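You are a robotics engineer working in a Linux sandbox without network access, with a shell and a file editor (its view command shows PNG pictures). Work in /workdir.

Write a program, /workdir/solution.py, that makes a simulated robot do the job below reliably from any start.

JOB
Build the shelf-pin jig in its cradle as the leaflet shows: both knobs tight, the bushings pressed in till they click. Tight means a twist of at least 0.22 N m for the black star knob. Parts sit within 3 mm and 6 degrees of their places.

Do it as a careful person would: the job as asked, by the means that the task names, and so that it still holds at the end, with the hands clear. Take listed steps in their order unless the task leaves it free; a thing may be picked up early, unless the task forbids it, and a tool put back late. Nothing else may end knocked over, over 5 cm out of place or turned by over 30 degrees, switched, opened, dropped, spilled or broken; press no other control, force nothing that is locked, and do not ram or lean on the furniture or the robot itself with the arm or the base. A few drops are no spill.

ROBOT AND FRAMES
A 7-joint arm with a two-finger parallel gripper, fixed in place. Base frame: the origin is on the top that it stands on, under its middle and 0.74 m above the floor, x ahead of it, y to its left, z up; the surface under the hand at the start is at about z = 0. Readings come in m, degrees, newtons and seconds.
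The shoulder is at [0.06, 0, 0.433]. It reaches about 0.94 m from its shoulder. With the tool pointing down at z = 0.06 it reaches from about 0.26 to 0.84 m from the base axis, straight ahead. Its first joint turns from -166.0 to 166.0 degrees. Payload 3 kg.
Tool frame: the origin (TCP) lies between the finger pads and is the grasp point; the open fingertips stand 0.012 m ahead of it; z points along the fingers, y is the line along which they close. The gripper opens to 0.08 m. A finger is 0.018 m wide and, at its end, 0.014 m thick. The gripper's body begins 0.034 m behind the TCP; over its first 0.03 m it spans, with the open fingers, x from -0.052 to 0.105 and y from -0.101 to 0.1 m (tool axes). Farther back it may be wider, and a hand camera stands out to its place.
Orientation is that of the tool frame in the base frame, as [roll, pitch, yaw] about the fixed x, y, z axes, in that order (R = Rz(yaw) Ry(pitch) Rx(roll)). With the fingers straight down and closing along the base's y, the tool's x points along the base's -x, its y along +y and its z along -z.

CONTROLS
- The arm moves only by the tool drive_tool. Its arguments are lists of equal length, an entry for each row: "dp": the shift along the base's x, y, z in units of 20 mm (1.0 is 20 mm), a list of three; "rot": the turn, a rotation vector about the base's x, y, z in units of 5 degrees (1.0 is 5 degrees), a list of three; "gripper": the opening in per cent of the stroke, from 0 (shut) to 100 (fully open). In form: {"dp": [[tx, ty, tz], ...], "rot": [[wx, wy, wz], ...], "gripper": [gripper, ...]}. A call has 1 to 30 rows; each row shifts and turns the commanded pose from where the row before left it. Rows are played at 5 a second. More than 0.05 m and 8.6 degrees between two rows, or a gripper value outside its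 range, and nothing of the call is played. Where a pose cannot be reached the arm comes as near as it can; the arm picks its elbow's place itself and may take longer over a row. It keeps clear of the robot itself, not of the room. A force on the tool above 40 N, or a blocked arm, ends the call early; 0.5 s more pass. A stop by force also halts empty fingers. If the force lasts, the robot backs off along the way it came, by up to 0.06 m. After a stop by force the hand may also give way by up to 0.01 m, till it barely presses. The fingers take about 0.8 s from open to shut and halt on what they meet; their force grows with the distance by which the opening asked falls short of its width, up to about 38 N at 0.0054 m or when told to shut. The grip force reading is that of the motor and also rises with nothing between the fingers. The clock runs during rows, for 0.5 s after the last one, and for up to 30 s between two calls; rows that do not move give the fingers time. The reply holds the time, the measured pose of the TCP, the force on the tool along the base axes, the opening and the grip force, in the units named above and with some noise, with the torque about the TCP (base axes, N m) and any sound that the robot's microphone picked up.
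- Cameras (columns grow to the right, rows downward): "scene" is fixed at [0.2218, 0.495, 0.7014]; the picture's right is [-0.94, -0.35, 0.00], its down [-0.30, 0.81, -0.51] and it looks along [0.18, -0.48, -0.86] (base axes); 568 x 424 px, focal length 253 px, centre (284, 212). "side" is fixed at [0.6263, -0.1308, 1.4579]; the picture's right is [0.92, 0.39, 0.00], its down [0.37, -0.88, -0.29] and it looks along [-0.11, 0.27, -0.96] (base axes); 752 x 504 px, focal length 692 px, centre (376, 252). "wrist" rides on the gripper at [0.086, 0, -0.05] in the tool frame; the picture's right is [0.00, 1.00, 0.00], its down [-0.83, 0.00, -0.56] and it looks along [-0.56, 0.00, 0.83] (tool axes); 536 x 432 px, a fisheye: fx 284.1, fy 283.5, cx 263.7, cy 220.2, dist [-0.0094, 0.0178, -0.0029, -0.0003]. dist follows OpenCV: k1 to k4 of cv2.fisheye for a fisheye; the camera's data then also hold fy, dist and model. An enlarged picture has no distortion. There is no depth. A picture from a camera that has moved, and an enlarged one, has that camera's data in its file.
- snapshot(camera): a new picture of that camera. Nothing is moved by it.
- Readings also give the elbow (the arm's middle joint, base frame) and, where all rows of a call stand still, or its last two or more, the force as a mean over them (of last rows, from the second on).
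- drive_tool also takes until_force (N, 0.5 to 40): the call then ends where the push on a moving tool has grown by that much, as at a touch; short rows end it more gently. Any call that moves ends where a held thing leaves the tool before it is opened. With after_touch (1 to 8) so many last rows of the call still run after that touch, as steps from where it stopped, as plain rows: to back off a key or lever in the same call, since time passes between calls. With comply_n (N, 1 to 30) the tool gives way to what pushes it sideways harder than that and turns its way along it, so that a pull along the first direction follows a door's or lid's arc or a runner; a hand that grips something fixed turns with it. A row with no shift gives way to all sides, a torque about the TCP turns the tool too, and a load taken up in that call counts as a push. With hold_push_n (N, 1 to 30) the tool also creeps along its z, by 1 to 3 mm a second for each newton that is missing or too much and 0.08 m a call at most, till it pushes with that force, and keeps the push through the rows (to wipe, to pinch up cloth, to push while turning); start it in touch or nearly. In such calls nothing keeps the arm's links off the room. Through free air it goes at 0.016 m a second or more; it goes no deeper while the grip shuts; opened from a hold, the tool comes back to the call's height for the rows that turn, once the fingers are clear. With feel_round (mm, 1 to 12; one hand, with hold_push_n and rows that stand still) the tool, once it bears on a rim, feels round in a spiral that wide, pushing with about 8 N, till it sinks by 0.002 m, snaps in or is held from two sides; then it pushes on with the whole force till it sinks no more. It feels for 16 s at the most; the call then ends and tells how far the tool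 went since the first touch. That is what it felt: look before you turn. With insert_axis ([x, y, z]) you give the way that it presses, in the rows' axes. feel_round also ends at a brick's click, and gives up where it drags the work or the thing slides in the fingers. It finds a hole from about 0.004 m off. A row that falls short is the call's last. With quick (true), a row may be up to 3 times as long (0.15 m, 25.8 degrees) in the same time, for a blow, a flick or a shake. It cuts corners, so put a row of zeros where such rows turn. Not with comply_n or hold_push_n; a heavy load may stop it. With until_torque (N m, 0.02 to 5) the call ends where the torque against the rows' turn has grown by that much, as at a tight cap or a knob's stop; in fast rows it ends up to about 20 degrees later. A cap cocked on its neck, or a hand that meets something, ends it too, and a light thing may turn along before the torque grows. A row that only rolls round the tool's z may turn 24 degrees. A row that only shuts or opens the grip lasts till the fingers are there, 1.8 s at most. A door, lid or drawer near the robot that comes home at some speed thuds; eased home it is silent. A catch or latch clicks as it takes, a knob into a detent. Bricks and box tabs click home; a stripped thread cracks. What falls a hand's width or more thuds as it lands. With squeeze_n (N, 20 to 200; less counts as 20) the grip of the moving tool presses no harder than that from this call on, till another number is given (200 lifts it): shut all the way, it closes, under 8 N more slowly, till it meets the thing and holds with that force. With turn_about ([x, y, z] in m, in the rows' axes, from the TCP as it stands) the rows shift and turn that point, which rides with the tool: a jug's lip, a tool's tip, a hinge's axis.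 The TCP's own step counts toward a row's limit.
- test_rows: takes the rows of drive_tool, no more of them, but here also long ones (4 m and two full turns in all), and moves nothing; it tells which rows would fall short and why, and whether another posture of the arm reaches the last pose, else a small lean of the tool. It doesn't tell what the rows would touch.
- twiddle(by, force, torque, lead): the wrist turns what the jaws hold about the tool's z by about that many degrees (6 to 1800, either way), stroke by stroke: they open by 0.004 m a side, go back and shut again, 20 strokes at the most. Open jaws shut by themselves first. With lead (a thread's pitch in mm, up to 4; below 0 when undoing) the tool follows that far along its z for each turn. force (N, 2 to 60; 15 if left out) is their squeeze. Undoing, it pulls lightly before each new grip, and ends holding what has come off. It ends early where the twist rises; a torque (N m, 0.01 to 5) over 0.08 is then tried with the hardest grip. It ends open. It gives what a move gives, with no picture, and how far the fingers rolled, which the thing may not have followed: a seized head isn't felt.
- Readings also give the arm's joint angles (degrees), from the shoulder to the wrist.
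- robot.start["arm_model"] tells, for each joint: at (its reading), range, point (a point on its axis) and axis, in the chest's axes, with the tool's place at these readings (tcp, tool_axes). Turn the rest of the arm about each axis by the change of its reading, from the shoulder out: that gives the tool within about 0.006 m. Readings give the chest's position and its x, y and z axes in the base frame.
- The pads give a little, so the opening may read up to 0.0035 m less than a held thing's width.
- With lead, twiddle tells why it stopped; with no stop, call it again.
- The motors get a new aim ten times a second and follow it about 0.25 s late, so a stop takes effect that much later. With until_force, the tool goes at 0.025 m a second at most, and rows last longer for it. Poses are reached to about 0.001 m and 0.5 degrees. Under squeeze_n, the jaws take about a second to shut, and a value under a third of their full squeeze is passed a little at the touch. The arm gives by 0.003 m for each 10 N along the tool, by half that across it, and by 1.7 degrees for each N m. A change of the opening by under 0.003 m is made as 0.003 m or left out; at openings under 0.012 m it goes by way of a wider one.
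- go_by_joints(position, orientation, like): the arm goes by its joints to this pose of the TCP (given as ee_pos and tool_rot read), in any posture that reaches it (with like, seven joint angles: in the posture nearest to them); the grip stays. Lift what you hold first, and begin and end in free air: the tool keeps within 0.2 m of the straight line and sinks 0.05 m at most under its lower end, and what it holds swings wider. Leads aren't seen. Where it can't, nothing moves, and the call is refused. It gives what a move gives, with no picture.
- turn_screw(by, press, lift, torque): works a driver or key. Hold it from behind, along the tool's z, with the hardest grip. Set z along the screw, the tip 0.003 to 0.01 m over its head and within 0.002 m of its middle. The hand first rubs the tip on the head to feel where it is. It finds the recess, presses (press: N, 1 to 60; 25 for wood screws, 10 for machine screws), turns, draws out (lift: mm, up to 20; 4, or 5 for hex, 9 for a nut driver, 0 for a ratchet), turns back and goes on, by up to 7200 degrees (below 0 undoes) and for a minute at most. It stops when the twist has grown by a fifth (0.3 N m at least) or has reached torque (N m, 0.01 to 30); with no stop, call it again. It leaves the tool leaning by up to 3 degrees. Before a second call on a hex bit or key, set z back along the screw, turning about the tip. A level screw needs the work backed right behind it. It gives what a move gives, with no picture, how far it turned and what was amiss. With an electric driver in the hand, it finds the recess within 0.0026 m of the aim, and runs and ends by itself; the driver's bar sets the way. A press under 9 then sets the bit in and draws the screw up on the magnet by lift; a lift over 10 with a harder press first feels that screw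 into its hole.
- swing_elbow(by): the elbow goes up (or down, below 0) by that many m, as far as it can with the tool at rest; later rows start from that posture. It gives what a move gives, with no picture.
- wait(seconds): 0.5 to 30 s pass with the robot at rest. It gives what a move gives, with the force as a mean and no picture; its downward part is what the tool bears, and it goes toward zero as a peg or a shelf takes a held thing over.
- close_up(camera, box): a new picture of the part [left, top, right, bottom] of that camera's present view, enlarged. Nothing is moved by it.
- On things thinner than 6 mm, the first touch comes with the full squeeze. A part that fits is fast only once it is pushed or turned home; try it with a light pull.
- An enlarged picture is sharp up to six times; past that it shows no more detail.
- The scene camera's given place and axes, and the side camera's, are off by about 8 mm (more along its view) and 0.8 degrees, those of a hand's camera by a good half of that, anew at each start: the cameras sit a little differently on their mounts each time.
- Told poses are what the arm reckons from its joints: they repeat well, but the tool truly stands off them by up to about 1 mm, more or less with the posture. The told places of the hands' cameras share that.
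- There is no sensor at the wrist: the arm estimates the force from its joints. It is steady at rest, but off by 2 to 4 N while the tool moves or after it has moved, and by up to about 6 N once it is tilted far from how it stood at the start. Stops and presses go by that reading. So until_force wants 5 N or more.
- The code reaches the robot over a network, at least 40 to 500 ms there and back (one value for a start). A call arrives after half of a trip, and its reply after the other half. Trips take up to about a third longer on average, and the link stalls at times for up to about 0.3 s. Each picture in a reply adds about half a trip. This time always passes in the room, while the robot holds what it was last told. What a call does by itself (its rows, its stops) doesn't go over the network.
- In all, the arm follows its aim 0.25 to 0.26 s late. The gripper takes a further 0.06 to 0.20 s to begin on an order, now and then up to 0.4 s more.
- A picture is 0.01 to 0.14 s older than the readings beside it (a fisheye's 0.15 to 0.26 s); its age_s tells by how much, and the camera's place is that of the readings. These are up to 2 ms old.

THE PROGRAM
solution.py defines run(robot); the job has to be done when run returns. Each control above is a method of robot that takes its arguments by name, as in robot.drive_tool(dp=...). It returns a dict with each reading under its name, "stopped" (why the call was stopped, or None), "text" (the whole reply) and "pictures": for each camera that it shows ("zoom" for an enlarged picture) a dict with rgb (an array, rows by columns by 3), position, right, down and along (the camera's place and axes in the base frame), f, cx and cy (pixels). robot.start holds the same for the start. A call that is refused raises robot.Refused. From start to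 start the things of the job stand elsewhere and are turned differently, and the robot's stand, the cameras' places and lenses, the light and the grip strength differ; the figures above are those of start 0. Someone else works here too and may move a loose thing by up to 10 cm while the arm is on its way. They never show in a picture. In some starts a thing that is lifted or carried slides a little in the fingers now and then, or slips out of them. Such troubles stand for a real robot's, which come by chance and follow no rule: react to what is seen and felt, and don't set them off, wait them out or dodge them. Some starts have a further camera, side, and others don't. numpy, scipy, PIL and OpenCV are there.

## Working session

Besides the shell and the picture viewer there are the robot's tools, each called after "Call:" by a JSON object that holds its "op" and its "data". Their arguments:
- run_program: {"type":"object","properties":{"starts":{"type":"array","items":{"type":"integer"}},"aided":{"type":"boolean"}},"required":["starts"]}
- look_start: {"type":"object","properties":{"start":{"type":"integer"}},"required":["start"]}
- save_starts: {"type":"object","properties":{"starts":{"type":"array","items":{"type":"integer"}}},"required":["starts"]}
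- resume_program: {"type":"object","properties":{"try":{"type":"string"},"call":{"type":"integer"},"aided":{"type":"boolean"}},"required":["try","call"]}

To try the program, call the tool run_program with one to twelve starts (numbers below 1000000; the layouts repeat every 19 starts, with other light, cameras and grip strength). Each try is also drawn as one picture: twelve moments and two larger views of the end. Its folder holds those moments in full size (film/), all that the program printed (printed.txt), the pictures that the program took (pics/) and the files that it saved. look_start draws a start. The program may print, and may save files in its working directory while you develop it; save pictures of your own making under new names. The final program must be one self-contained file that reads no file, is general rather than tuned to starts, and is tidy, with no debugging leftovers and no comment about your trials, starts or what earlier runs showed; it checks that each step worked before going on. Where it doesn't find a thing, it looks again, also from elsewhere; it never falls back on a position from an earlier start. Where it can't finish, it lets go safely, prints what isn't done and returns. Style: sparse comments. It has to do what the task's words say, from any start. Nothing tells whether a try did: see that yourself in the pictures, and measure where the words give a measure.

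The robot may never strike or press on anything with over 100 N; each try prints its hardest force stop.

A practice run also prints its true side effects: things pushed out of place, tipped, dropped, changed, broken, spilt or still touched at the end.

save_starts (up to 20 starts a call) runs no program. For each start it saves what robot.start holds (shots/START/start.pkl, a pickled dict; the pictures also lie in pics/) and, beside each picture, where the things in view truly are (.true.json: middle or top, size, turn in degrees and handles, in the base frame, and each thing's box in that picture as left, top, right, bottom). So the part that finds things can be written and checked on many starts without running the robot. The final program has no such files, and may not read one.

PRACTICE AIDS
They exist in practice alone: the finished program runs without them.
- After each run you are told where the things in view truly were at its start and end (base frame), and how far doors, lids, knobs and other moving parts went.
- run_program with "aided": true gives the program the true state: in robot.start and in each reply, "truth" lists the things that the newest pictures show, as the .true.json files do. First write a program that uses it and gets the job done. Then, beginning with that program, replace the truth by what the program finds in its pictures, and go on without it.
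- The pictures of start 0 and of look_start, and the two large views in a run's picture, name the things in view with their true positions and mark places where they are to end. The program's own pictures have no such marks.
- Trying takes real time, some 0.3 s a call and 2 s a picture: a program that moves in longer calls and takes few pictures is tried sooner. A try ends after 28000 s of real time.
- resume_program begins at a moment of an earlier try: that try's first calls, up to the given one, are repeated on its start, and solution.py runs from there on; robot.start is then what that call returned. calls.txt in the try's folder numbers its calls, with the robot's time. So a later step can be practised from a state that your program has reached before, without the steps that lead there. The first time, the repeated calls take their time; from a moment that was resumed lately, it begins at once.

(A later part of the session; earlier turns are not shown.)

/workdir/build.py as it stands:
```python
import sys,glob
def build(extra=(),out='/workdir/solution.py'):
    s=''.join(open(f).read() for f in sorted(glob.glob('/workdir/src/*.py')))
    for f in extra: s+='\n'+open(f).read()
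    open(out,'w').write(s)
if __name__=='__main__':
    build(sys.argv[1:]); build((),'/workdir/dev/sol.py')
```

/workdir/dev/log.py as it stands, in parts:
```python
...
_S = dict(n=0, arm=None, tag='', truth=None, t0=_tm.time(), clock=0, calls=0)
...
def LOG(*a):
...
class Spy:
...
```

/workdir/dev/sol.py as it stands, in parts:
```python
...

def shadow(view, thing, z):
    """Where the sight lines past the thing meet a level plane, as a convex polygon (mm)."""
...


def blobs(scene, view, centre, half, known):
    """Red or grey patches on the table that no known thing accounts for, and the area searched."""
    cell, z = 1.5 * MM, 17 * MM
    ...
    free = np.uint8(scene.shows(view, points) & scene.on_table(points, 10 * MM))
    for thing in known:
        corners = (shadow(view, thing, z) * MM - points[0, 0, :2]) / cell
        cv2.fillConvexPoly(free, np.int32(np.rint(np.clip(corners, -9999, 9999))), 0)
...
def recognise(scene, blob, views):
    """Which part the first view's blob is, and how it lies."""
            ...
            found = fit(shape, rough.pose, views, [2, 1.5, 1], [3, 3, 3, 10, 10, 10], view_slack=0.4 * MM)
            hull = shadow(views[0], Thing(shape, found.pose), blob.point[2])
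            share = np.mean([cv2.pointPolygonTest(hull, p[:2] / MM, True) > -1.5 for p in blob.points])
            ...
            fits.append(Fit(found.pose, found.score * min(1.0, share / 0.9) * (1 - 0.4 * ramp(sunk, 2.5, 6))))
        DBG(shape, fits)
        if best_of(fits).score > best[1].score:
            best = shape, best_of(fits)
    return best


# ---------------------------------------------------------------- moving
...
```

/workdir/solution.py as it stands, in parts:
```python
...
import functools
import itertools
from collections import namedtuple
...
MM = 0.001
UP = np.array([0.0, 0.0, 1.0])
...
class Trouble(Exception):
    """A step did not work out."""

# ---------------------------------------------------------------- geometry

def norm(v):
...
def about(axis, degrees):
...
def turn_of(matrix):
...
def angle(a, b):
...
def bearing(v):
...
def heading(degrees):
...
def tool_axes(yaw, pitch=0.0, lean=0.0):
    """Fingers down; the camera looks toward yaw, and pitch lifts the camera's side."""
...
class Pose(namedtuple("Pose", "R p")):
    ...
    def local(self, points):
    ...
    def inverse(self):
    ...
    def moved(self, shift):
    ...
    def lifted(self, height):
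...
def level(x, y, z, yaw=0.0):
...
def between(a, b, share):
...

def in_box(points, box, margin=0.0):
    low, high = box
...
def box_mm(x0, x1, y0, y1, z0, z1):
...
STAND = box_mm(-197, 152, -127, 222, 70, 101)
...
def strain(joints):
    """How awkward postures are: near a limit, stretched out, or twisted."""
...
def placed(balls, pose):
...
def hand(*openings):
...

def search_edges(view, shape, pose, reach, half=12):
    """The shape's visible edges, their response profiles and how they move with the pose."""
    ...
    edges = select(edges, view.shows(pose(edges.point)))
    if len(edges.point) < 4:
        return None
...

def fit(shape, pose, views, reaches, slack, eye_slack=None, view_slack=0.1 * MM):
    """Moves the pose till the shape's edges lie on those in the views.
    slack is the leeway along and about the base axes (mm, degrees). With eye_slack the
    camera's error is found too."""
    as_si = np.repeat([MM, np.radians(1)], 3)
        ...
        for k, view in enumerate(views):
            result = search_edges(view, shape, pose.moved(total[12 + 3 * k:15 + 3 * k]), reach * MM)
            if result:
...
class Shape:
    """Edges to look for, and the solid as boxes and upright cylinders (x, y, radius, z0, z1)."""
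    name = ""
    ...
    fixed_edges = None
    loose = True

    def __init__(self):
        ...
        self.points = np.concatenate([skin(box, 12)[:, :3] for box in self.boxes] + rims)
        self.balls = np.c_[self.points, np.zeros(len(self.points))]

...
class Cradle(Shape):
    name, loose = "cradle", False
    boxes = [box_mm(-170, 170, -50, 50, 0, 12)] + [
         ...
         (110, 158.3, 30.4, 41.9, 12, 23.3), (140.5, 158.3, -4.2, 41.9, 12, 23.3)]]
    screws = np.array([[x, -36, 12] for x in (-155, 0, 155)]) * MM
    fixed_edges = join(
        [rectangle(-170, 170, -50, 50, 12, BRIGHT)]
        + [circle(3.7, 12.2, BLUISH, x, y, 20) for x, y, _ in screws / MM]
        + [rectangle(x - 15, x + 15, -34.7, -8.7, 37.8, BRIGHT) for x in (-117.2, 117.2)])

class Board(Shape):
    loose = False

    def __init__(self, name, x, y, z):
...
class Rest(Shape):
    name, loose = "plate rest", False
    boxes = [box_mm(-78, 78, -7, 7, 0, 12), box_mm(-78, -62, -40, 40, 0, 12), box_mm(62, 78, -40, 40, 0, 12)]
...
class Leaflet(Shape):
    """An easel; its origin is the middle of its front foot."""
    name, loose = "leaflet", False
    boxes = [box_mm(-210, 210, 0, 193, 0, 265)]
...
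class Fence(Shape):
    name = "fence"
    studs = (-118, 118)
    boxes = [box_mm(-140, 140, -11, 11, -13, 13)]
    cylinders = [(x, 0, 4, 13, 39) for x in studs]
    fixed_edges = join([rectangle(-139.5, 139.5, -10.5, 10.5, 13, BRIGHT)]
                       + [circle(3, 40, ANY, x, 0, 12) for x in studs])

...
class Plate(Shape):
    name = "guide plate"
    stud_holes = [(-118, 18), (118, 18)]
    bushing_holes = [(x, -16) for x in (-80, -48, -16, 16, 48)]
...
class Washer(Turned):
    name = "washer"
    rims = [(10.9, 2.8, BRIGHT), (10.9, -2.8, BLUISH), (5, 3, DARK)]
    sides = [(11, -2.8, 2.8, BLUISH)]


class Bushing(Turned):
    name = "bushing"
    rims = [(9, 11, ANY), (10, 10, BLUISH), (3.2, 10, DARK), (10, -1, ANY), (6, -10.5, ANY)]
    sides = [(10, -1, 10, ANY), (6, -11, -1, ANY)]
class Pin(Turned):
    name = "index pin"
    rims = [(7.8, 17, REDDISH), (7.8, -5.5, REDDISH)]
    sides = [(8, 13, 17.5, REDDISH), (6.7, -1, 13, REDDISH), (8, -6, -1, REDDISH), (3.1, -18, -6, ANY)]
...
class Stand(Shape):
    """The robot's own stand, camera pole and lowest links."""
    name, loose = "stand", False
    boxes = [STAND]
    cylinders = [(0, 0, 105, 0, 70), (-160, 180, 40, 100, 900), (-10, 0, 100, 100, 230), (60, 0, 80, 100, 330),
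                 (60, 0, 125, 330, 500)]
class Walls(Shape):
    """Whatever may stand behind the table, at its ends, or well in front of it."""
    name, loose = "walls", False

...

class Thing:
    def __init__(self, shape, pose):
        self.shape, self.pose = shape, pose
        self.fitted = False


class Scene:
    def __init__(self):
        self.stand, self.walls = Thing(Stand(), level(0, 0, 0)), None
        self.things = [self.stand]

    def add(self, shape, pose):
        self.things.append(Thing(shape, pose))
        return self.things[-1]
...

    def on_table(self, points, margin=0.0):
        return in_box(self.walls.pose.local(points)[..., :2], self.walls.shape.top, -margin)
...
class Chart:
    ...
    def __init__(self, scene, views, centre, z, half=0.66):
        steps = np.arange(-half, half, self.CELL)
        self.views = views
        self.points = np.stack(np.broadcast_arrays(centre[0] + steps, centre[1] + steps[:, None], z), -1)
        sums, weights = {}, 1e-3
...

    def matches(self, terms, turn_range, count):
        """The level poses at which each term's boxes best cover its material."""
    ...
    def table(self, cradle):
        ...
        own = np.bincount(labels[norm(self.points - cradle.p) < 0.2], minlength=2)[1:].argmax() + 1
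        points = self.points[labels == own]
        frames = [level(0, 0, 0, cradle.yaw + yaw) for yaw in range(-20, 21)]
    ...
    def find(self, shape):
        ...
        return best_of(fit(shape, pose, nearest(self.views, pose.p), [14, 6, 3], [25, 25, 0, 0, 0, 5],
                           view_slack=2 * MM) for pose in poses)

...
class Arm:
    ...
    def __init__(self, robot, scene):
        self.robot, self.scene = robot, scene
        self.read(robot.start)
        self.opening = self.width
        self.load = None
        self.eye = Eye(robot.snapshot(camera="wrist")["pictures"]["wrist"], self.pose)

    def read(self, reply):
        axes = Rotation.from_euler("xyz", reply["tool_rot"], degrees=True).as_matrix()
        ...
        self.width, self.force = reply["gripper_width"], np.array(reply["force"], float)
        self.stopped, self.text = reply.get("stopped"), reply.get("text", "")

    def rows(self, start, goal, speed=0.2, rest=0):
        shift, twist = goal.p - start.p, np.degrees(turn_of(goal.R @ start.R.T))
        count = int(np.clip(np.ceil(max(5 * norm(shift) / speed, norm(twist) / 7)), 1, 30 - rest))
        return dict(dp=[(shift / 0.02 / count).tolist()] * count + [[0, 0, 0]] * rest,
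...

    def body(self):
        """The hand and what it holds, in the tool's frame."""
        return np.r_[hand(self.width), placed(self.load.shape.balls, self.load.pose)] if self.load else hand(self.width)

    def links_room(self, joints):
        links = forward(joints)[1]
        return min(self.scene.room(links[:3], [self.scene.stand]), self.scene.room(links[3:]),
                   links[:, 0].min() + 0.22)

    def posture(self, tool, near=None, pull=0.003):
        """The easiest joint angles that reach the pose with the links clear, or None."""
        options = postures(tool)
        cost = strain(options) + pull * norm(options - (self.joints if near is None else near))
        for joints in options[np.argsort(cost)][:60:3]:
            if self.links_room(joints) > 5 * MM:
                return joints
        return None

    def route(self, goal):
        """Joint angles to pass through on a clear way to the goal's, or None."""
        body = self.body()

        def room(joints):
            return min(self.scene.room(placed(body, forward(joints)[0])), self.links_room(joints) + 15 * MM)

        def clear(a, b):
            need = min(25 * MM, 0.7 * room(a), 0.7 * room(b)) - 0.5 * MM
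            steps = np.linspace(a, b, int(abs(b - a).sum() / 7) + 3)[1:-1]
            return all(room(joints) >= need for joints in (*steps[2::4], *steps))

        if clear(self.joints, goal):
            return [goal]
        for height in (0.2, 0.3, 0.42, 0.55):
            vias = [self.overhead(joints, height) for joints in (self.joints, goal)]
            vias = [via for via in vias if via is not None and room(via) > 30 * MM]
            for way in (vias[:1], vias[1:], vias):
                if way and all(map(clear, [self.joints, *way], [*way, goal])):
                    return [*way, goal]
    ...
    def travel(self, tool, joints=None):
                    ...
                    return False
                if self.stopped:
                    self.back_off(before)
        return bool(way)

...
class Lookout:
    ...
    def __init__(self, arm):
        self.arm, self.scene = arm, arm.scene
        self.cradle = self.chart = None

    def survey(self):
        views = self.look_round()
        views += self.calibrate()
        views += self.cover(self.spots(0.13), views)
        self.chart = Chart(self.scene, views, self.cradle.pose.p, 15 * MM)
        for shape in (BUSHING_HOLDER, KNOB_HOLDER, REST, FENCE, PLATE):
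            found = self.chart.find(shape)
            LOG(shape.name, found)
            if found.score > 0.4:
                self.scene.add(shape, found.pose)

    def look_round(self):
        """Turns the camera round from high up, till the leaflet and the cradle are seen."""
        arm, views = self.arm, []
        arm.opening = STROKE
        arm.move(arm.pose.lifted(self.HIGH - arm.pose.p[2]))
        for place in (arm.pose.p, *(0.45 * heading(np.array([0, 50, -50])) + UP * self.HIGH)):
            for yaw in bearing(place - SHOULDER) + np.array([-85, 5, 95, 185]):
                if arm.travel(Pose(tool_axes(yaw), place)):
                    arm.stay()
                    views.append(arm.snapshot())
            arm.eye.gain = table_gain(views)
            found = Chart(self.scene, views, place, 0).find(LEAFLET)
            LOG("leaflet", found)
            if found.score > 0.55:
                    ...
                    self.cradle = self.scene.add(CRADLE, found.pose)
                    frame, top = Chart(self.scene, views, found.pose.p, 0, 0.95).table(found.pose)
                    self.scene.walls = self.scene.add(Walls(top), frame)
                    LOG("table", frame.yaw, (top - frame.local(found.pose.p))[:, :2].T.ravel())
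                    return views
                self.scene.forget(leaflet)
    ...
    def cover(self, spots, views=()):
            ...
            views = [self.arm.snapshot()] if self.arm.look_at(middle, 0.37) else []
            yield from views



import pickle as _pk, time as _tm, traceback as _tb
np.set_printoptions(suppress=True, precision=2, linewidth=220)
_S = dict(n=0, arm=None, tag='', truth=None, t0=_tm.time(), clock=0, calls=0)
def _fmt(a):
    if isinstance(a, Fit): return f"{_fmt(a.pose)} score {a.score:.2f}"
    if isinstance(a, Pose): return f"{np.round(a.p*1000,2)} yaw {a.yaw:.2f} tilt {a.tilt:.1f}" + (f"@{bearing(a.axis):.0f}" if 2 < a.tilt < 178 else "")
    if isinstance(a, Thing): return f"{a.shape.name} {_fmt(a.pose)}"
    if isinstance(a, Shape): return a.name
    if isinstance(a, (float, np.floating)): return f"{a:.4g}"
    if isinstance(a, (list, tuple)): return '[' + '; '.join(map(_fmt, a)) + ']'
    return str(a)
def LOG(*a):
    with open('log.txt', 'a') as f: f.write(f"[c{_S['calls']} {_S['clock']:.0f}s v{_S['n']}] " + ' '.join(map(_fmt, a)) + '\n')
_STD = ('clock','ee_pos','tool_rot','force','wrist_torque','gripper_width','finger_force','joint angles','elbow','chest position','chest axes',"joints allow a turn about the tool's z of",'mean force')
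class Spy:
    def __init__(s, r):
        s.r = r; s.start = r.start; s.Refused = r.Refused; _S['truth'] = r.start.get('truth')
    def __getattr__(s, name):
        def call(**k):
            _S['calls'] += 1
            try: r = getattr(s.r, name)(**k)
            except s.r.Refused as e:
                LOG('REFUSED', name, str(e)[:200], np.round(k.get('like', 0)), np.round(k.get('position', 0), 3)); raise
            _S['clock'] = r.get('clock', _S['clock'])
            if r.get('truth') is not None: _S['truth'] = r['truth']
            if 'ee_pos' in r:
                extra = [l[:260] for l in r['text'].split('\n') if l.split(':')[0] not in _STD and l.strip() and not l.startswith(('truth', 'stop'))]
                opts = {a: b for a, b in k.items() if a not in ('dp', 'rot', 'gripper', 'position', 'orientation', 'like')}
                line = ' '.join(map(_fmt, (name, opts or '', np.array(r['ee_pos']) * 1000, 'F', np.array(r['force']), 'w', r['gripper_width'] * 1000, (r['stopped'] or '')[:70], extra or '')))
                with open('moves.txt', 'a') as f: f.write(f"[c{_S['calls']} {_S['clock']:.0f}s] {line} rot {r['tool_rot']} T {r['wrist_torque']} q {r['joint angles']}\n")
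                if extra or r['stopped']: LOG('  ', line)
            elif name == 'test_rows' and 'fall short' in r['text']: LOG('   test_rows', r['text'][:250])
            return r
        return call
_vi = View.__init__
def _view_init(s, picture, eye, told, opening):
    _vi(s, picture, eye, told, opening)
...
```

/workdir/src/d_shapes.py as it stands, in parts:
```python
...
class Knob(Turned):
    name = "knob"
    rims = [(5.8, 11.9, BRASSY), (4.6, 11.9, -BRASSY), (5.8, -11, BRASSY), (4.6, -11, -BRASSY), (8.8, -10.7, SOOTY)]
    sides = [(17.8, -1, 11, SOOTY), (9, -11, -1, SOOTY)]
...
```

```bash
cd /workdir && python3 - <<'E'
def sub(f,*pairs):
    s=open(f).read()
    for a,b in pairs:
        assert a in s,(f,a)
        s=s.replace(a,b)
    open(f,'w').write(s)
open('ed.py','w').write('''def sub(f,*pairs):
    import glob
    f=f if '/' in f else glob.glob(f'/workdir/src/*{f}*.py')[0]
    s=open(f).read()
    for a,b in pairs:
        if isinstance(a,tuple):
            i=s.index(a[0]); j=s.index(a[1],i) if a[1] else len(s); s=s[:i]+b+s[j:]
        else:
            if a not in s: print('MISSING',f,a[:70])
            s=s.replace(a,b)
    open(f,'w').write(s)
''')
from ed import sub
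sub('geometry',("import itertools","import heapq\nimport itertools"),
('def in_box(','''def cheapest(options, surcharge):
    """Yields the options (cost, item) by cost plus surcharge, which is None for what won't do."""
    heap = [(cost, k, False, item) for k, (cost, item) in enumerate(options)]
    heapq.heapify(heap)
    while heap:
        cost, k, judged, item = heapq.heappop(heap)
        if judged:
            yield item
        elif (extra := surcharge(item)) is not None:
            heapq.heappush(heap, (cost + extra, k, True, item))


def in_box('''))
sub('shapes',
(("    rims = [(9, 11, ANY)","    cylinders = [(0, 0, 10"),'''    rims = [(9, 11, ANY), (9.85, 10.15, ANY), (4.45, 11, ANY), (3.2, 9.4, DARK), (9.8, 0.4, ANY), (5.95, -9.3, ANY),
            (4.42, -11, ANY), (3.2, -11, ANY)]
    sides = [(9.9, 0.5, 10, ANY), (6, -9.3, 0, ANY)]
    width, grip_height, grip_depth = 20 * MM, 5.5 * MM, 8 * MM
'''),
('''    rims = [(10.9, 2.8, BRIGHT), (10.9, -2.8, BLUISH), (5, 3, DARK)]
    sides = [(11, -2.8, 2.8, BLUISH)]
''','''    rims = [(11, 2.4, BRIGHT), (11, -2.6, ANY), (5, 3, DARK)]
    sides = [(11, -3, 3, BLUISH)]
    width, grip_height, grip_depth = 22 * MM, 0.0, 7.5 * MM
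'''),
("rims = [(7.8, 17, REDDISH), (7.8, -5.5, REDDISH)]","width, grip_height, grip_depth = 16 * MM, 6 * MM, 2.5 * MM\n    rims = [(7.92, 16.7, REDDISH), (7.95, -5, REDDISH)]"),
("rims = [(5.8, 11.9, BRASSY), (4.6, 11.9, -BRASSY), (5.8, -11, BRASSY), (4.6, -11, -BRASSY), (8.8, -10.7, SOOTY)]",
 "width, grip_height, grip_depth = 35 * MM, 5 * MM, 5.5 * MM\n    rims = [(5.85, 11.6, BRASSY), (4.55, 11.6, -BRASSY), (5.9, -11, BRASSY), (4.55, -11, -BRASSY), (8.8, -10.8, SOOTY)]"),
('    studs = (-118, 118)\n','    width, grip_height, grip_depth = 22 * MM, 5 * MM, 1.5 * MM\n    studs = (-118, 118)\n'),
('    stud_holes = [','    width, grip_height, grip_depth = 58 * MM, 0.0, 7 * MM\n    stud_holes = ['),
("    loose = True\n","    marks = None\n"),
("        self.balls = np.c_","        self.marks = [self.points] if self.marks is None else self.marks\n        self.balls = np.c_"),
('''"""Edges to look for, and the solid as boxes and upright cylinders (x, y, radius, z0, z1)."""''',
 '''"""The solid as boxes and upright cylinders (x, y, radius, z0, z1), and the edges to look for.

    marks are its pieces that could be taken for a small part. A loose part is held at
    grip_height, which then lies grip_depth ahead of the TCP."""'''),
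('name, loose = "cradle", False','name = "cradle"'),
('''    screws = np.array([[x, -36, 12] for x in (-155, 0, 155)]) * MM
''','''    screws = [circle(3.7, 12.2, BLUISH, x, -36, 20) for x in (-155, 0, 155)]
    marks = [screw.point for screw in screws]
'''),
("        + [circle(3.7, 12.2, BLUISH, x, y, 20) for x, y, _ in screws / MM]\n","        + screws\n"),
("    loose = False\n","    marks = ()\n"),
('name, loose = "plate rest", False','name, marks = "plate rest", ()'),
('name, loose = "leaflet", False','name, marks = "leaflet", ()'),
("    cylinders = [(x, 0, 4, 13, 39) for x in studs]\n","    cylinders = [(x, 0, 4, 13, 39) for x in studs]\n    marks = [np.r_[circle(5, 13, ANY, x).point, circle(5, 40, ANY, x).point] for x in studs]\n"),
)
sub('e_scene',('name, loose = "stand", False','name, marks = "stand", ()'),('name, loose = "walls", False','name, marks = "walls", ()'),
(("class Thing:","class Scene"),'''class Thing:
    """doubts lists what a thing may be that was only glimpsed."""

    def __init__(self, shape, pose, doubts=()):
        self.shape, self.pose, self.doubts = shape, pose, doubts
        self.fitted = False

    @property
    def balls(self):
        return placed(self.shape.balls, self.pose)


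'''),
('''    def add(self, shape, pose):
        self.things.append(Thing(shape, pose))''','''    def add(self, shape, pose, doubts=()):
        self.things.append(Thing(shape, pose, doubts))'''),
('''    def on_table(''','''    def strays(self):
        """The small parts that are not built in yet."""
        return [thing for thing in self.things if isinstance(thing.shape, Turned) and not thing.fitted]

    def on_table('''),
("points = self.points[labels == own]","points = self.points[(labels == own) | in_box(self.points[..., :2], STAND[:, :2], -0.04)]"),
('''        self.views = views
''','''        self.scene, self.views = scene, views
'''),
('''    def matches(self''','''    def blank(self, thing):
        """Makes the thing's place count neither for nor against what may lie under it."""
        covered = in_box(thing.pose.local(self.points)[..., :2], thing.shape.bounds[:, :2], 2 * MM)
        self.layers["wood"][covered] = 0.75 if thing.shape is PLATE else 0.3
        self.layers["table"][covered] = 0.9

    def matches(self'''),
("view_slack=2 * MM) for pose in poses)","view_slack=2 * MM, behind=self.scene.all(PLATE) * (shape is REST)) for pose in poses)"),
)
sub('vision',("def search_edges(view, shape, pose, reach, half=12):","def search_edges(view, shape, pose, reach, behind=(), half=12):"),
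("    if len(edges.point) < 4:","    for thing in behind:\n        edges = select(edges, ~thing.shape.hides(thing.pose.local(pose(edges.point)), thing.pose.local(camera.p)))\n    if len(edges.point) < 8:"),
("eye_slack=None, view_slack=0.1 * MM):","eye_slack=None, view_slack=0.1 * MM, behind=()):"),
("15 + 3 * k]), reach * MM)","15 + 3 * k]), reach * MM, behind)"),
("camera's error is found too.","camera's error is found too. Edges that the things in behind hide are left out."),
)
sub('parts',(("def shadow(","    flat ="),'''def shadow(view, points, z):
    """Where the sight lines past the points meet a level plane, as a convex polygon (mm)."""
    camera = view.camera.p
'''),
('''    for thing in known:
        corners = (shadow(view, thing, z)''','''    for mark in (thing.pose(mark) for thing in known for mark in thing.shape.marks):
        corners = (shadow(view, mark, z)'''),
("Thing(shape, found.pose), blob","found.pose(shape.points), blob"),
(" accounts for, and the area searched."," accounts for."),
("        DBG(shape, fits)\n",""),
("            best = shape, best_of(fits)\n","            best = shape, best_of(fits)\n        if best[1].score > 0.58:\n            break\n"),
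)
sub('f_arm',
('''        self.stopped, self.text = reply.get("stopped"), reply.get("text", "")
''','''        self.stopped, self.text = reply.get("stopped"), reply.get("text", "")
        if self.load and self.opening == 0 and self.width < self.load.shape.width / 4:
            name, self.load = self.load.shape.name, None
            raise Trouble(f"the {name} slipped out of the fingers")
'''),
('''        self.read(robot.start)
        self.opening = self.width
        self.load = None
''','''        self.load = None
        self.read(robot.start)
        self.opening = self.width
'''),
(("    def body(self):","    def links_room"),'''    def body(self):
        """The hand and what it holds, in the tool's frame."""
        return np.r_[hand(self.width), self.load.balls] if self.load else hand(self.width)

    def carried(self):
        return [Thing(self.load.shape, self.pose @ self.load.pose)] if self.load else []

    def least_gap(self, body, way, ignore=()):
        """The clearance along straight legs through the given poses."""
        poses = [between(a, b, share) for a, b in zip(way, way[1:])
                 for share in np.linspace(0, 1, int(norm(b.p - a.p) / 0.012) + 2)]
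        return min(self.scene.clearance(placed(body, pose), ignore, 10 * MM) for pose in poses)

    def withdraw(self):
        """Goes from among the things into free air."""
        body, start = self.body(), self.pose
        if self.scene.room(placed(body, start)) > 30 * MM:
            return
        ways = [(k + height * 10, [start, start.moved(back * 0.04), start.moved(back * 0.04).lifted(height)])
                for k, back in enumerate((UP, -start.axis) if self.load else (-start.axis, UP))
                for height in (0.03, 0.07, 0.12)]
        for rise, reach, way in itertools.product((0.03, 0.015), (0.04, 0.08, 0.13), heading(np.arange(0, 360, 45))):
            aside = start.lifted(rise).moved(way * reach)
            ways.append((3 + 10 * reach - 30 * rise, [start, start.lifted(rise), aside, aside.lifted(0.12)]))

        def surcharge(way):
            if self.posture(way[-1]) is None:
                return None
            gap = self.least_gap(body, [between(*way[:2], 0.3), *way[1:]])
            return max(0, 6 - gap / MM) + max(0, 38 - self.scene.room(placed(body, way[-1])) / MM) / 5

        way = next(cheapest(ways, surcharge), ways[0][1])
        for before, pose in zip(way, way[1:]):
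            if not self.move(pose, 0.06 if before is start else 0.12, rest=0):
                raise Trouble("the hand is caught")

'''),
('''                if self.stopped:
                    self.back_off(before)''','''                if self.stopped:
                    self.stay(4)
                    self.back_off(before)'''),
)
sub('survey',(("    def survey(self):","    def look_round"),'''    def survey(self):
        views = self.look_round()
        self.find_table(views)
        views += self.calibrate()
        views += self.cover(self.spots(0.13), views)
        self.find_table(views)
        chart = Chart(self.scene, views, self.cradle.pose.p, 15 * MM)
        chart.blank(self.cradle)
        for shape in (BUSHING_HOLDER, KNOB_HOLDER, FENCE, PLATE, REST):
            found = chart.find(shape)
            LOG(shape.name, found)
            if found.score > 0.4:
                chart.blank(self.scene.add(shape, found.pose))
        for view in views:
            self.notice(view)
        LOG("noticed", self.scene.strays())

    def find_table(self, views):
        frame, top = Chart(self.scene, views, self.cradle.pose.p, 0, 0.95).table(self.cradle.pose)
        self.scene.forget(self.scene.walls)
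        self.scene.walls = self.scene.add(Walls(top), frame)
        LOG("table", frame.yaw, (top - frame.local(self.cradle.pose.p))[:, :2].T.ravel())

'''),
(("                    frame, top = Chart(self.scene, views, found","                    return views"),""),
("self.cradle = self.chart = None","self.cradle = None"),
("            yield from views\n",'''            yield from views

    def notice(self, view):
        """Notes the small parts that the view shows, and drops those no longer there."""
        scene, camera = self.scene, view.camera.p

        def plain(point, ignore=()):
            around = point + 16 * MM * heading(np.arange(0, 360, 90))
            return (norm(camera - point) < 0.56 and angle(camera - point, UP) < 52 and scene.shows(view, around).all()
                    and not scene.hides(camera, point[None] + UP * 4 * MM, ignore)[0])

        strays = scene.strays()
        known = [thing for thing in scene.things if thing not in strays] + self.arm.carried()
        seen = blobs(scene, view, camera, min(0.45, 1.6 * camera[2]), known)
        for thing in strays:
            if (not self.arm.load and plain(thing.pose.p + UP * 5 * MM, strays)
                    and all(norm((blob.points - thing.pose.p)[:, :2]).min() > 11 * MM for blob in seen)):
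                LOG("gone", thing)
                scene.forget(thing)
        for blob in seen:
            match = min(scene.strays(), key=lambda thing: norm((thing.pose.p - blob.point)[:2]), default=None)
            if match and norm((match.pose.p - blob.point)[:2]) < match.shape.width / 2 + 13 * MM:
                continue
            if norm(camera - blob.point) < 0.6 and angle(camera - blob.point, UP) < 57:
                scene.add(blob.shapes[0], level(*blob.point[:2], 15 * MM), blob.shapes)

    def viewpoints(self, point, distance, count=2):
        """Yields a wide view from each of a few sides of the point."""
        yaws = np.arange(0, 360, 30)
        for _ in range(count):
            if not any(self.arm.look_at(point, distance * further, yaws, (30, 18, 42, 5, 52)) for further in (1, 1.5, 2)):
                return
            yield self.arm.snapshot()
            yaws = yaws[angle(heading(yaws), -self.arm.pose.R[:, 0] * [1, 1, 0]) > 70]

    def inspect(self, point):
        """Finds out exactly which small parts lie round the point, and how."""
        scene, views, point = self.scene, [], np.r_[point[:2], max(point[2], 15 * MM)]
        for wide in self.viewpoints(point, 0.2):
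            self.notice(wide)
            views.append(self.arm.close_up(point, 75 * MM))
        for thing in scene.strays():
            if norm((thing.pose.p - point)[:2]) < 55 * MM:
                scene.forget(thing)
        unexplained = []
        for order in itertools.permutations(views):
            tried = [blob.point for blob in unexplained[:0]]
            while True:
                fresh = [blob for blob in blobs(scene, order[0], point, 0.09, scene.things)
                         if norm((blob.point - point)[:2]) < 62 * MM and all(norm(blob.point - p) > 6 * MM for p in tried)]
                if not fresh:
                    break
                tried.append(fresh[0].point)
                shape, found = recognise(scene, fresh[0], order)
                LOG("  recognised", shape, found, fresh[0].shapes)
                if found.score > 0.42:
                    flipped = shape is WASHER and found.pose.tilt > 90
                    scene.add(shape, found.pose @ Pose(about(0, 180 * flipped), np.zeros(3)))

    def locate(self, shape):
        """Looks closely at the fence or the plate, wherever it has got to."""
        scene = self.scene
        for attempt in range(4):
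            if not scene.all(shape):
                self.search(shape)
            thing, wide, close = scene.all(shape)[0], [], []
            for view in self.viewpoints(thing.pose.p, 0.3):
                wide.append(view)
                close.append(self.arm.close_up(thing.pose(shape.points), 20 * MM))
            starts = [thing.pose.lifted(rise * MM) @ Pose(about(2, yaw) @ about(0, roll), np.zeros(3))
                      for rise in (0, 10) for roll in (0, 14, -14) for yaw in (0, 180)]
            rough = [fit(shape, start, close, [14, 7, 4, 2], [20, 20, 10, 8, 4, 4], view_slack=0.5 * MM) for start in starts]
            found = fit(shape, best_of(rough).pose, close, [2, 1.5, 1], [3, 3, 3, 5, 2, 2], view_slack=0.3 * MM)
            LOG("located", shape, found)
            if found.score > 0.5:
                thing.pose = found.pose
                for view in wide:
                    self.notice(view)
                return thing
            scene.forget(thing)
            self.pick_out(shape, wide, thing.pose.p)
        raise Trouble(f"the {shape.name} was not found")

    def pick_out(self, shape, views, centre):
        """Looks for the fence or the plate in wide views."""
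        if views:
            chart = Chart(self.scene, views, centre, 15 * MM, 0.4)
            for thing in self.scene.things:
                if isinstance(thing.shape, (Cradle, Board, Rest)):
                    chart.blank(thing)
            found = chart.find(shape)
            LOG("picked out", shape, found)
            if found.score > 0.42:
                self.scene.add(shape, found.pose)

    def candidates(self, shape):
        return [thing for thing in self.scene.things
                if not thing.fitted and (thing.shape is shape or shape in thing.doubts)]

    def search(self, shape):
        """Goes over the table till something turns up that may be such a part."""
        for view in self.cover(self.spots(0.02)):
            if isinstance(shape, Turned):
                self.notice(view)
            else:
                self.pick_out(shape, [view], view.camera.p)
            if self.candidates(shape):
                return
        raise Trouble(f"no {shape.name} was found")
'''),
("tried = [blob.point for blob in unexplained[:0]]","tried = []"),
)
E
cat > src/h_handling.py <<'E'
# ---------------------------------------------------------------- taking and putting

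def upright_pitch(axis):
    """The tool's pitch at which an axis, given in the tool's frame, stands upright."""
    return np.degrees(np.arctan2(axis[0], -axis[2]))


def ready(load):
    """Whether a part is held so that it can be built in."""
    axis = load.pose.axis
    if load.shape is PIN:
        return abs(axis[1]) < 0.1 and -38 < upright_pitch(axis) < 66
    return angle(axis, -UP) < (10 if isinstance(load.shape, Turned) else 4)


def round_grasps(thing):
    """Ways (cost, tool pose) to take a small part; those that let it be set upright come first."""
    shape, pose = thing.shape, thing.pose
    point = pose(UP * shape.grip_height)
    first = bearing(pose.axis) if 10 < pose.tilt < 170 else pose.yaw
    for yaw, pitch in itertools.product(first + np.arange(0, 360, 9), (0, 12, -12, 22, -22, -28, 32, 40, 47)):
        axes = tool_axes(yaw, pitch)
        held = axes.T @ pose.R
        needed = upright_pitch(held[:, 2])
        reached = np.clip(needed, -30, 64 if shape is PIN else 48)
        cost = (abs(needed - reached) / 3 + (abs(pitch) + abs(reached)) / 25 + abs(held[1, 2]) * 25
                + 3 * (not ready(Thing(shape, Pose(held, point)))))
        if shape is KNOB:
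            cost += 0.5 * abs(np.sin(np.radians(5 * bearing(held[1]))))
        for rise, aside in itertools.product((0, 1.5, 3, 5, 7), (0, 3, -3)):
            tool = Pose(axes, point - axes @ [aside * MM, 0, shape.grip_depth] + UP * rise * MM)
            if in_box(tool.local(point), box_mm(-6.5, 6.5, -1, 1, -5, 11.1)):
                yield cost + rise / 4 + abs(aside) / 3, tool


def bar_grasps(thing):
    """Ways (cost, tool pose) to take the fence or the plate across its width."""
    shape, pose = thing.shape, thing.pose
    for yaw, along, pitch, lean, rise in itertools.product(
            (0, 180), (0, 12, -12, 25, -25, 40, -40), (0, 12, -12, 25, -25, 38), (0, 8, -8, 15, -15, 21, -21),
            (0, 2, -3, -6)):
        axes = pose.R @ tool_axes(yaw, pitch, lean)
        point = pose([along * MM, 0, shape.grip_height + rise * MM])
        loss = rise + shape.width / MM / 2 * np.tan(np.radians(abs(lean)))
        cost = abs(along) / 12 + abs(pitch) / 8 + abs(lean) / 3 + 3 * bool(pitch or lean) + abs(loss) / 2
        if loss < 6:
            yield cost, Pose(axes, point - axes[:, 2] * shape.grip_depth)


class Handler:
    """Takes parts, puts them down, and brings them over their places."""

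    def __init__(self, arm, lookout):
        self.arm, self.lookout, self.scene = arm, lookout, arm.scene

    def approach(self, options, body, ignore=(), height=0.065):
        """Goes to hover over the best of the options (cost, tool pose), and returns that pose."""
        arm, scene = self.arm, self.scene

        def hover(tool):
            return tool.moved((UP if arm.load else -tool.axis) * height)

        def surcharge(tool):
            balls = placed(body, tool)
            if scene.clearance(balls, ignore, 2 * MM) < 0.8 * MM or np.min(balls[:, 2] - balls[:, 3]) < 0.8 * MM:
                return None
            joints = arm.posture(tool)
            if joints is None or arm.posture(hover(tool), joints, 1) is None:
                return None
            gap = arm.least_gap(body, [hover(tool), tool], ignore) / MM
            return None if gap < 0.8 else 6 / gap + strain(joints) / 2 + abs(joints - arm.joints).max() / 200

        for tool in itertools.islice(cheapest(options, surcharge), 12):
            if arm.travel(hover(tool), arm.posture(hover(tool), arm.posture(tool), 1)) and arm.can_move(tool):
                return tool
        raise Trouble("there is no room for the hand")

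    def take(self, thing):
        arm, shape = self.arm, thing.shape
        small = isinstance(shape, Turned)
        opening = shape.width + (12 if small and thing.pose.tilt < 10 else 16) * MM
        arm.grip(opening)
        tool = self.approach((round_grasps if small else bar_grasps)(thing), hand(opening, shape.width), [thing])
        LOG("grasp", thing, "tool", tool, arm.joints)
        arm.stay()
        view = arm.close_up(thing.pose.p, 35 * MM) if small else arm.snapshot()
        found = fit(shape, thing.pose, [view], [4, 2, 1], [3, 3, 0.3, 0, 0, 1])
        LOG("last look", found)
        if found.score < 0.36:
            self.lookout.notice(arm.snapshot())
            raise Trouble(f"the {shape.name} is not where it was")
        tool = found.pose @ thing.pose.inverse() @ tool
        thing.pose = found.pose
        arm.move(tool, 0.025, until_force=7)
        if norm(arm.pose.p - tool.p) > 3 * MM:
            raise Trouble(f"the fingers did not get round the {shape.name}")
        held = arm.pose.inverse() @ thing.pose
        arm.grip(0)
        LOG("gripped", arm.width / MM, held)
        if not 0.7 * shape.width < arm.width < shape.width + 6 * MM:
            arm.grip(opening)
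            raise Trouble(f"the fingers missed the {shape.name}")
        self.scene.forget(thing)
        arm.load = Thing(shape, held.moved([0, -held(UP * shape.grip_height)[1], 0]))
        arm.withdraw()
        self.check_hold()

    def check_hold(self):
        """Sees how the part lies in the fingers now."""
        arm, shape = self.arm, self.arm.load.shape
        arm.stay()
        small = isinstance(shape, Turned)
        view = arm.close_up(arm.pose(UP * 8 * MM), 28 * MM) if small else arm.snapshot()
        tool = view.tool
        starts = [tool @ Pose(about(1, pitch), UP * slide * MM) @ arm.load.pose
                  for pitch in (0, 12, -12) for slide in (0, 4)]
        rough = best_of(fit(shape, start, [view], [4, 2, 1], [2, 2, 2, 4, 4, 8], view_slack=0) for start in starts)
        found = fit(shape, rough.pose, [view], [1, 0.7, 0.5], [2, 2, 2, 4, 4, 4], view_slack=0)
        LOG("in hand", Fit(tool.inverse() @ found.pose, found.score), (tool.inverse() @ found.pose).axis, arm.width / MM)
        if found.score > 0.3:
            arm.load.pose = tool.inverse() @ found.pose

    def release(self, by=10 * MM):
        """Opens the fingers; the part is part of the scene again."""
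        arm = self.arm
        thing = self.scene.add(arm.load.shape, arm.pose @ arm.load.pose)
        arm.load = None
        arm.grip(arm.width + by)
        return thing

    def stance(self):
        """The tool's pose over the origin that sets the held part down most nearly upright."""
        load, body, options = self.arm.load, hand(self.arm.width, self.arm.width + 12 * MM), []
        for pitch, lean in itertools.product(range(-40, 56), range(-21, 22, 3)):
            tool = Pose(tool_axes(0, pitch, lean), np.zeros(3))
            part_low, hand_low = (np.min(balls[:, :3] @ tool.R[2] - balls[:, 3]) for balls in (load.balls, body))
            fall = max(0, part_low - hand_low + 1.5 * MM)
            cost = (tool @ load.pose).tilt / 3 + fall / MM / 2 + abs(pitch) / 60 + abs(lean) / 10
            options.append((cost, tool.lifted(fall - part_low)))
        return min(options, key=lambda option: option[0])[1]

    def park(self):
        """Sets the held part down on a free, handy piece of the table."""
        arm, scene, stance = self.arm, self.scene, self.stance()
        body = np.r_[hand(arm.width, arm.width + 12 * MM), placed(arm.load.balls, Pose(np.eye(3), stance.R[2] * MM))]
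        options = []
        for spot in self.lookout.spots(0.1) * [1, 1, 0]:
            if 0.33 < norm(spot) < 0.72:
                free = scene.clearance(np.array([[*spot[:2], 0.01, 0], [*spot[:2], 0.15, 0.08]]), most=0.13)
                cost = 8 * abs(norm(spot) - 0.52) + 2 * norm(spot - arm.pose.p) - 50 * free
                for yaw in range(0, 360, 30) if free > 0.04 else ():
                    tool = level(*spot, yaw) @ stance
                    part = placed(arm.load.balls, tool)
                    if scene.on_table(part[:, :3], 0.04).all():
                        options.append((cost - 200 * scene.clearance(part), tool))
        tool = self.approach(options, body, height=0.09)
        LOG("park", tool, tool @ arm.load.pose)
        arm.stay()
        self.lookout.notice(arm.snapshot())
        if scene.clearance(placed(body, tool)) < 3 * MM:
            raise Trouble("the place for setting down is taken")
        arm.move(tool.lifted(0.04), rest=0)
        arm.move(tool.lifted(-1 * MM), 0.015, until_force=6)
        thing = self.release(12 * MM)
        arm.withdraw()
        return thing

    def choose(self, shape):
        """A part of that shape, freshly looked at."""
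        if not isinstance(shape, Turned):
            return self.lookout.locate(shape)

        def promise(thing):
            return 3 * (thing.shape is not shape) + (thing.pose.tilt > 10) + norm(thing.pose.p - self.arm.pose.p)

        for _ in range(12):
            if not self.lookout.candidates(shape):
                self.lookout.search(shape)
            point = min(self.lookout.candidates(shape), key=promise).pose.p
            self.lookout.inspect(point)
            near = [thing for thing in self.lookout.candidates(shape)
                    if not thing.doubts and norm(thing.pose.p - point) < 0.06]
            if near:
                return min(near, key=promise)
        raise Trouble(f"no {shape.name} was found")

    def fetch(self, shape):
        """Ends holding such a part, ready to be built in."""
        for _ in range(6):
            if self.arm.load and not (self.arm.load.shape is shape and ready(self.arm.load)):
                self.park()
            if not self.arm.load:
                self.take(self.choose(shape))
            if ready(self.arm.load):
                return
        raise Trouble(f"the {shape.name} could not be set upright")


E
cat > src/i_job.py <<'E'
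# ---------------------------------------------------------------- the job

FENCE_SEAT = level(0, 18.85 * MM, 25 * MM)
PLATE_SEAT = level(0, -18 * MM, 19 * MM)


class Job:
    def __init__(self, robot):
        self.scene = Scene()
        self.arm = Arm(robot, self.scene)
        self.lookout = Lookout(self.arm)
        self.handler = Handler(self.arm, self.lookout)
        self.fence = self.plate = None

    def clear_cradle(self):
        """Takes away the small parts that the fence and the plate would meet or cover."""
        cradle, scene = self.lookout.cradle.pose, self.scene

        def in_the_way():
            return [thing for thing in scene.strays()
                    if in_box(cradle.local(thing.balls[:, :3]), box_mm(-146, 146, -38, 38, 0, 99)).any()]

        for _ in range(8):
            if not in_the_way():
                return
            if self.arm.load:
                self.handler.park()
            self.lookout.inspect(in_the_way()[0].pose.p)
            for thing in [thing for thing in in_the_way() if not thing.doubts][:1]:
                self.handler.take(thing)
                self.handler.park()
        raise Trouble("the cradle could not be cleared")

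    def bring(self, seat, yaws, height):
        """Brings the held part over its seat; returns the seat, turned as the part will go in."""
        arm = self.arm
        options = [(0, seat @ level(0, 0, 3 * MM, yaw) @ arm.load.pose.inverse()) for yaw in yaws]
        tool = self.handler.approach(options, hand(arm.width, arm.width + 8 * MM), height=height)
        LOG("bring", tool, arm.joints)
        return Pose((tool @ arm.load.pose).R, seat.p)

    def aim(self, pose, speed=0.05, **options):
        """Moves the held part to the pose."""
        done = self.arm.move(pose @ self.arm.load.pose.inverse(), speed, **options)
        LOG("  aim", (self.arm.carried()[0].pose.p - pose.p) / MM, np.degrees(turn_of(self.arm.carried()[0].pose.R @ pose.R.T)), self.arm.force)
        return done

    def set_fence(self):
        self.clear_cradle()
        self.handler.fetch(FENCE)
        seat = self.bring(self.lookout.cradle.pose @ FENCE_SEAT, (0, 180), 0.11)
        self.aim(seat.lifted(35 * MM), 0.1)
        self.aim(seat.lifted(16 * MM))
        self.aim(seat.lifted(-2 * MM), 0.012, until_force=10)
        self.handler.release(14 * MM)
        self.arm.withdraw()
        self.fence = self.lookout.locate(FENCE)
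        if abs((self.lookout.cradle.pose.inverse() @ self.fence.pose).yaw) > 90:
            self.fence.pose = self.fence.pose @ level(0, 0, 0, 180)
        LOG("fence in cradle", self.lookout.cradle.pose.inverse() @ self.fence.pose)
        self.fence.pose = level(*self.fence.pose.p[:2], FENCE_SEAT.p[2], self.fence.pose.yaw)
        self.fence.fitted = True

    def set_plate(self):
        self.handler.fetch(PLATE)
        seat = self.bring(self.fence.pose @ PLATE_SEAT, (0,), 0.1)
        self.handler.check_hold()
        self.aim(seat.lifted(50 * MM), 0.1)
        self.aim(seat.lifted(32 * MM))
        self.aim(seat.lifted(-2 * MM), 0.012, until_force=12)
        self.handler.release(14 * MM)
        self.arm.withdraw()
        self.plate = self.lookout.locate(PLATE)
        LOG("plate on fence", self.fence.pose.inverse() @ self.plate.pose)
        self.plate.pose = level(*self.plate.pose.p[:2], seat.p[2], self.plate.pose.yaw)
        self.plate.fitted = True

    def lower_part(self, shape, seat, entry):
        self.handler.fetch(shape)
        seat = self.bring(seat, range(0, 360, 15), 0.07)
        self.aim(seat.lifted(entry + 14 * MM), 0.08)
        self.handler.check_hold()
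        self.arm.close_up(seat.p + UP * (entry + shape.bounds[0, 2]), 45 * MM)
        self.aim(seat.lifted(entry + 4 * MM), 0.03)
        self.aim(seat.lifted(-1 * MM), 0.008, until_force=6)
        return seat


E
cat > dev/e3.py <<'E'
def run(robot):
    j = Job(Spy(robot)); arm = j.arm
    def done(seat):
        t = j.handler.release(8 * MM); t.pose = seat; t.fitted = True; arm.withdraw(); arm.stay(); arm.close_up(seat.p, 0.03)
    try:
        j.lookout.survey(); j.set_fence(); j.set_plate()
        for x in FENCE.studs: done(j.lower_part(WASHER, j.fence.pose @ level(x * MM, 0, 28 * MM), 15 * MM))
        for x in FENCE.studs:
            seat = j.lower_part(KNOB, j.fence.pose @ level(x * MM, 0, 42 * MM), 9 * MM)
            load, arm.load = arm.load, None
            for k in range(3):
                arm.read(arm.robot.twiddle(by=900, torque=0.35, lead=1.25, force=20)); arm.close_up(seat.p, 0.03)
            arm.load = load; done(seat)
        for h in PLATE.bushing_holes:
            seat = j.lower_part(BUSHING, j.plate.pose @ level(h[0] * MM, h[1] * MM, 6 * MM), 11 * MM)
            j.aim(seat.lifted(-10 * MM), 0.006, until_force=28); done(seat)
        h = PLATE.pin_hole; done(j.lower_part(PIN, j.plate.pose @ level(h[0] * MM, h[1] * MM, 12 * MM), 12 * MM))
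    except Exception: LOG(_tb.format_exc()); print('EXC')
    print('real', _tm.time() - _S['t0'], 'views', _S['n'])
E
python3 build.py dev/log.py dev/e3.py && python3 -m pyflakes solution.py 2>&1 | head; python3 -c "import solution"; echo
```

```text
python3.13: No module named pyflakes
```

Call:
{"op": "run_program", "data": {"starts": [18]}}

```text
start 18: the program ran to its end; ended at 312 s after 237 calls; force stops 0; side effects: none; picture: runs/013_start18/film.png
truly, at the start (base frame, m): studded maple fence middle [0.435, 0.002, 0.027], turned 55.0 degrees; blue guide plate middle [0.171, -0.259, 0.018], turned -26.0 degrees; red index pin middle [0.691, 0.175, 0.018], turned -50.0 degrees; white nylon washer middle [0.299, -0.19, 0.029], turned -125.0 degrees; white nylon washer middle [0.344, -0.221, 0.029], turned -125.0 degrees; steel drill bushing middle [0.609, 0.106, 0.011], turned 113.0 degrees; steel drill bushing middle [0.332, 0.198, 0.011], turned -103.0 degrees; steel drill bushing middle [0.687, 0.355, 0.011], turned -133.0 degrees; steel drill bushing middle [0.335, 0.131, 0.011], turned 31.0 degrees; steel drill bushing middle [0.439, 0.243, 0.011], turned -52.0 degrees; black star knob middle [0.222, 0.13, 0.011], turned -152.0 degrees; black star knob middle [0.389, 0.068, 0.023], turned 4.0 degrees; knob holder middle [0.262, -0.164, 0.017], turned -125.0 degrees; jig leaflet middle [0.676, -0.071, 0.133], turned -133.0 degrees; plate rest middle [0.171, -0.259, 0.006], turned -116.0 degrees
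truly, at the end (base frame, m): studded maple fence middle [0.409, 0.068, 0.039], turned 50.0 degrees; blue guide plate middle [0.396, 0.079, 0.044], turned -130.0 degrees; red index pin middle [0.691, 0.175, 0.018], turned -50.0 degrees; white nylon washer middle [0.299, -0.19, 0.029], turned -125.0 degrees; white nylon washer middle [0.344, -0.221, 0.029], turned -125.0 degrees; steel drill bushing middle [0.609, 0.106, 0.011], turned 113.0 degrees; steel drill bushing middle [0.332, 0.198, 0.011], turned -103.0 degrees; steel drill bushing middle [0.687, 0.355, 0.011], turned -133.0 degrees; steel drill bushing middle [0.335, 0.131, 0.011], turned 31.0 degrees; steel drill bushing middle [0.439, 0.243, 0.011], turned -52.0 degrees; black star knob middle [0.222, 0.13, 0.011], turned -152.0 degrees; black star knob middle [0.32, 0.383, 0.011], turned 55.0 degrees; jig leaflet middle [0.676, -0.071, 0.133], turned -133.0 degrees; knob holder middle [0.262, -0.164, 0.017], turned -125.0 degrees; bushing holder middle [0.568, 0.286, 0.009], turned -130.0 degrees; plate rest middle [0.171, -0.259, 0.006], turned -116.0 degrees
EXC
real 292.09670066833496 views 81
```

```bash
cd /workdir && cut -c1-220 $(ls -d runs/* | tail -1)/log.txt | tail -50
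```

```text
[c102 155s v33] gripped 21.9 [-1.12 -0.8   9.47] yaw 180.00 tilt 179.7
[c106 159s v34] in hand [-1.12  0.58  6.72] yaw -179.46 tilt 179.3 score 0.56 [ 0.    0.01 -1.  ] 21.9
[c108 161s v34] bring [409.89  68.23  34.64] yaw 50.08 tilt 179.3 [  -4.3   12.5    9.8  161.4  -23.4    6.5 -201.6]
[c109 163s v34]   aim [ 0.12 -0.6   0.15] [ 0.25 -0.11  0.02] [ 0.   0.9 -2.8]
[c110 164s v34]   aim [0.15 0.05 0.16] [-0.23 -0.37  0.02] [ 0.6  1.6 -1.6]
[c111 166s v34]    drive_tool {'until_force': 10} [410.4  69.   33.7] F [2.5 0.6 0.4] w 21.9 stopped in row 9: the force on the tool changed by as much as was aske 
[c111 166s v34]   aim [0.5  0.8  4.05] [0.23 0.03 0.02] [2.5 0.6 0.4]
[c123 178s v38] located fence [409.72  67.25  25.31] yaw 49.44 tilt 1.0 score 0.65
[c123 178s v38] fence in cradle [-0.25 18.68 25.39] yaw -0.10 tilt 1.0
[c133 191s v42] located guide plate [ 171.03 -260.49   18.48] yaw -26.74 tilt 0.9 score 0.66
[c133 191s v42] gone bushing [ 168.27 -297.26   15.  ] yaw 0.00 tilt 0.0
[c133 191s v42] gone bushing [ 104.66 -265.75   15.  ] yaw 0.00 tilt 0.0
[c133 191s v42] gone bushing [  75.31 -251.07   15.  ] yaw 0.00 tilt 0.0
[c133 191s v42] gone bushing [ 134.53 -280.8    15.  ] yaw 0.00 tilt 0.0
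[c133 191s v42] gone bushing [  27.71 -220.31   15.  ] yaw 0.00 tilt 0.0
[c133 191s v42] gone bushing [  44.38 -180.51   15.  ] yaw 0.00 tilt 0.0
[c137 198s v42] grasp guide plate [ 171.03 -260.49   18.48] yaw -26.74 tilt 0.9 tool [ 170.99 -260.59   25.48] yaw 153.26 tilt 179.1 [ -27.6   26.5  -19.9  156.7   99.2    9.7 -118.1]
[c139 199s v43] last look [ 171.03 -259.46   18.99] yaw -26.78 tilt 0.9 score 0.65
[c141 204s v43] gripped 57.9 [1.24 0.64 7.02] yaw -179.81 tilt 179.9
[c145 208s v44] in hand [ 1.1  -0.36  6.6 ] yaw -179.67 tilt 177.3@-81 score 0.64 [ 0.01 -0.05 -1.  ] 57.9
[c150 218s v44] bring [395.81  77.65  53.57] yaw 49.75 tilt 177.3@131 [ -26.    11.1   31.5  162.9  -22.1    9.9 -202.7]
[c152 219s v45] in hand [ 0.91 -0.39  6.61] yaw -179.61 tilt 177.3@-80 score 0.60 [ 0.01 -0.05 -1.  ] 57.9
[c153 220s v45]   aim [ 0.33  0.36 -0.37] [0.23 0.07 0.29] [ 0.6 -0.7 -0.3]
[c154 222s v45]   aim [-0.44  0.43  0.32] [-0.04 -0.09 -0.31] [-0.3  1.1 -1.7]
[c155 226s v45]    drive_tool {'until_force': 12} [396.6  77.8  53. ] F [ 1.3  0.8 -1.5] w 57.9 stopped in row 16: the force on the tool changed by as much as was ask 
[c155 226s v45]   aim [ 0.69 -0.02  4.42] [-0.44 -0.41  0.19] [ 1.3  0.8 -1.5]
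[c166 236s v49] located guide plate [396.16  78.39  44.34] yaw -130.53 tilt 0.3 score 0.61
[c166 236s v49] plate on fence [  0.36 -17.54  19.34] yaw 0.03 tilt 0.3
[c175 246s v53]   recognised bushing [334.51 130.71  10.17] yaw 129.86 tilt 0.3 score 0.77 [bushing; washer; knob]
[c183 254s v57]   recognised bushing [332.19 197.45  10.  ] yaw -15.80 tilt 0.5 score 0.76 [bushing; washer; knob]
[c191 262s v61]   recognised bushing [439.29 242.81  10.27] yaw 171.43 tilt 0.4 score 0.78 [bushing; washer; knob]
[c199 272s v65]   recognised bushing [608.9  105.83  10.12] yaw -52.25 tilt 0.3 score 0.78 [bushing; washer; knob]
[c237 312s v81] Traceback (most recent call last):
  File "solution.py", line 1758, in run
    for x in FENCE.studs: done(j.lower_part(WASHER, j.fence.pose @ level(x * MM, 0, 28 * MM), 15 * MM))
                               ~~~~~~~~~~~~^^^^^^^^^^^^^^^^^^^^^^^^^^^^^^^^^^^^^^^^^^^^^^^^^^^^^^^^^^^
  File "solution.py", line 1692, in lower_part
    self.handler.fetch(shape)
    ~~~~~~~~~~~~~~~~~~^^^^^^^
  File "solution.py", line 1608, in fetch
    self.take(self.choose(shape))
              ~~~~~~~~~~~^^^^^^^
  File "solution.py", line 1595, in choose
    self.lookout.inspect(point)
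    ~~~~~~~~~~~~~~~~~~~~^^^^^^^
  File "solution.py", line 1353, in inspect
    fresh = [blob for blob in blobs(scene, order[0], point, 0.09, scene.things)
                                           ~~~~~^^^
IndexError: tuple index out of range
```

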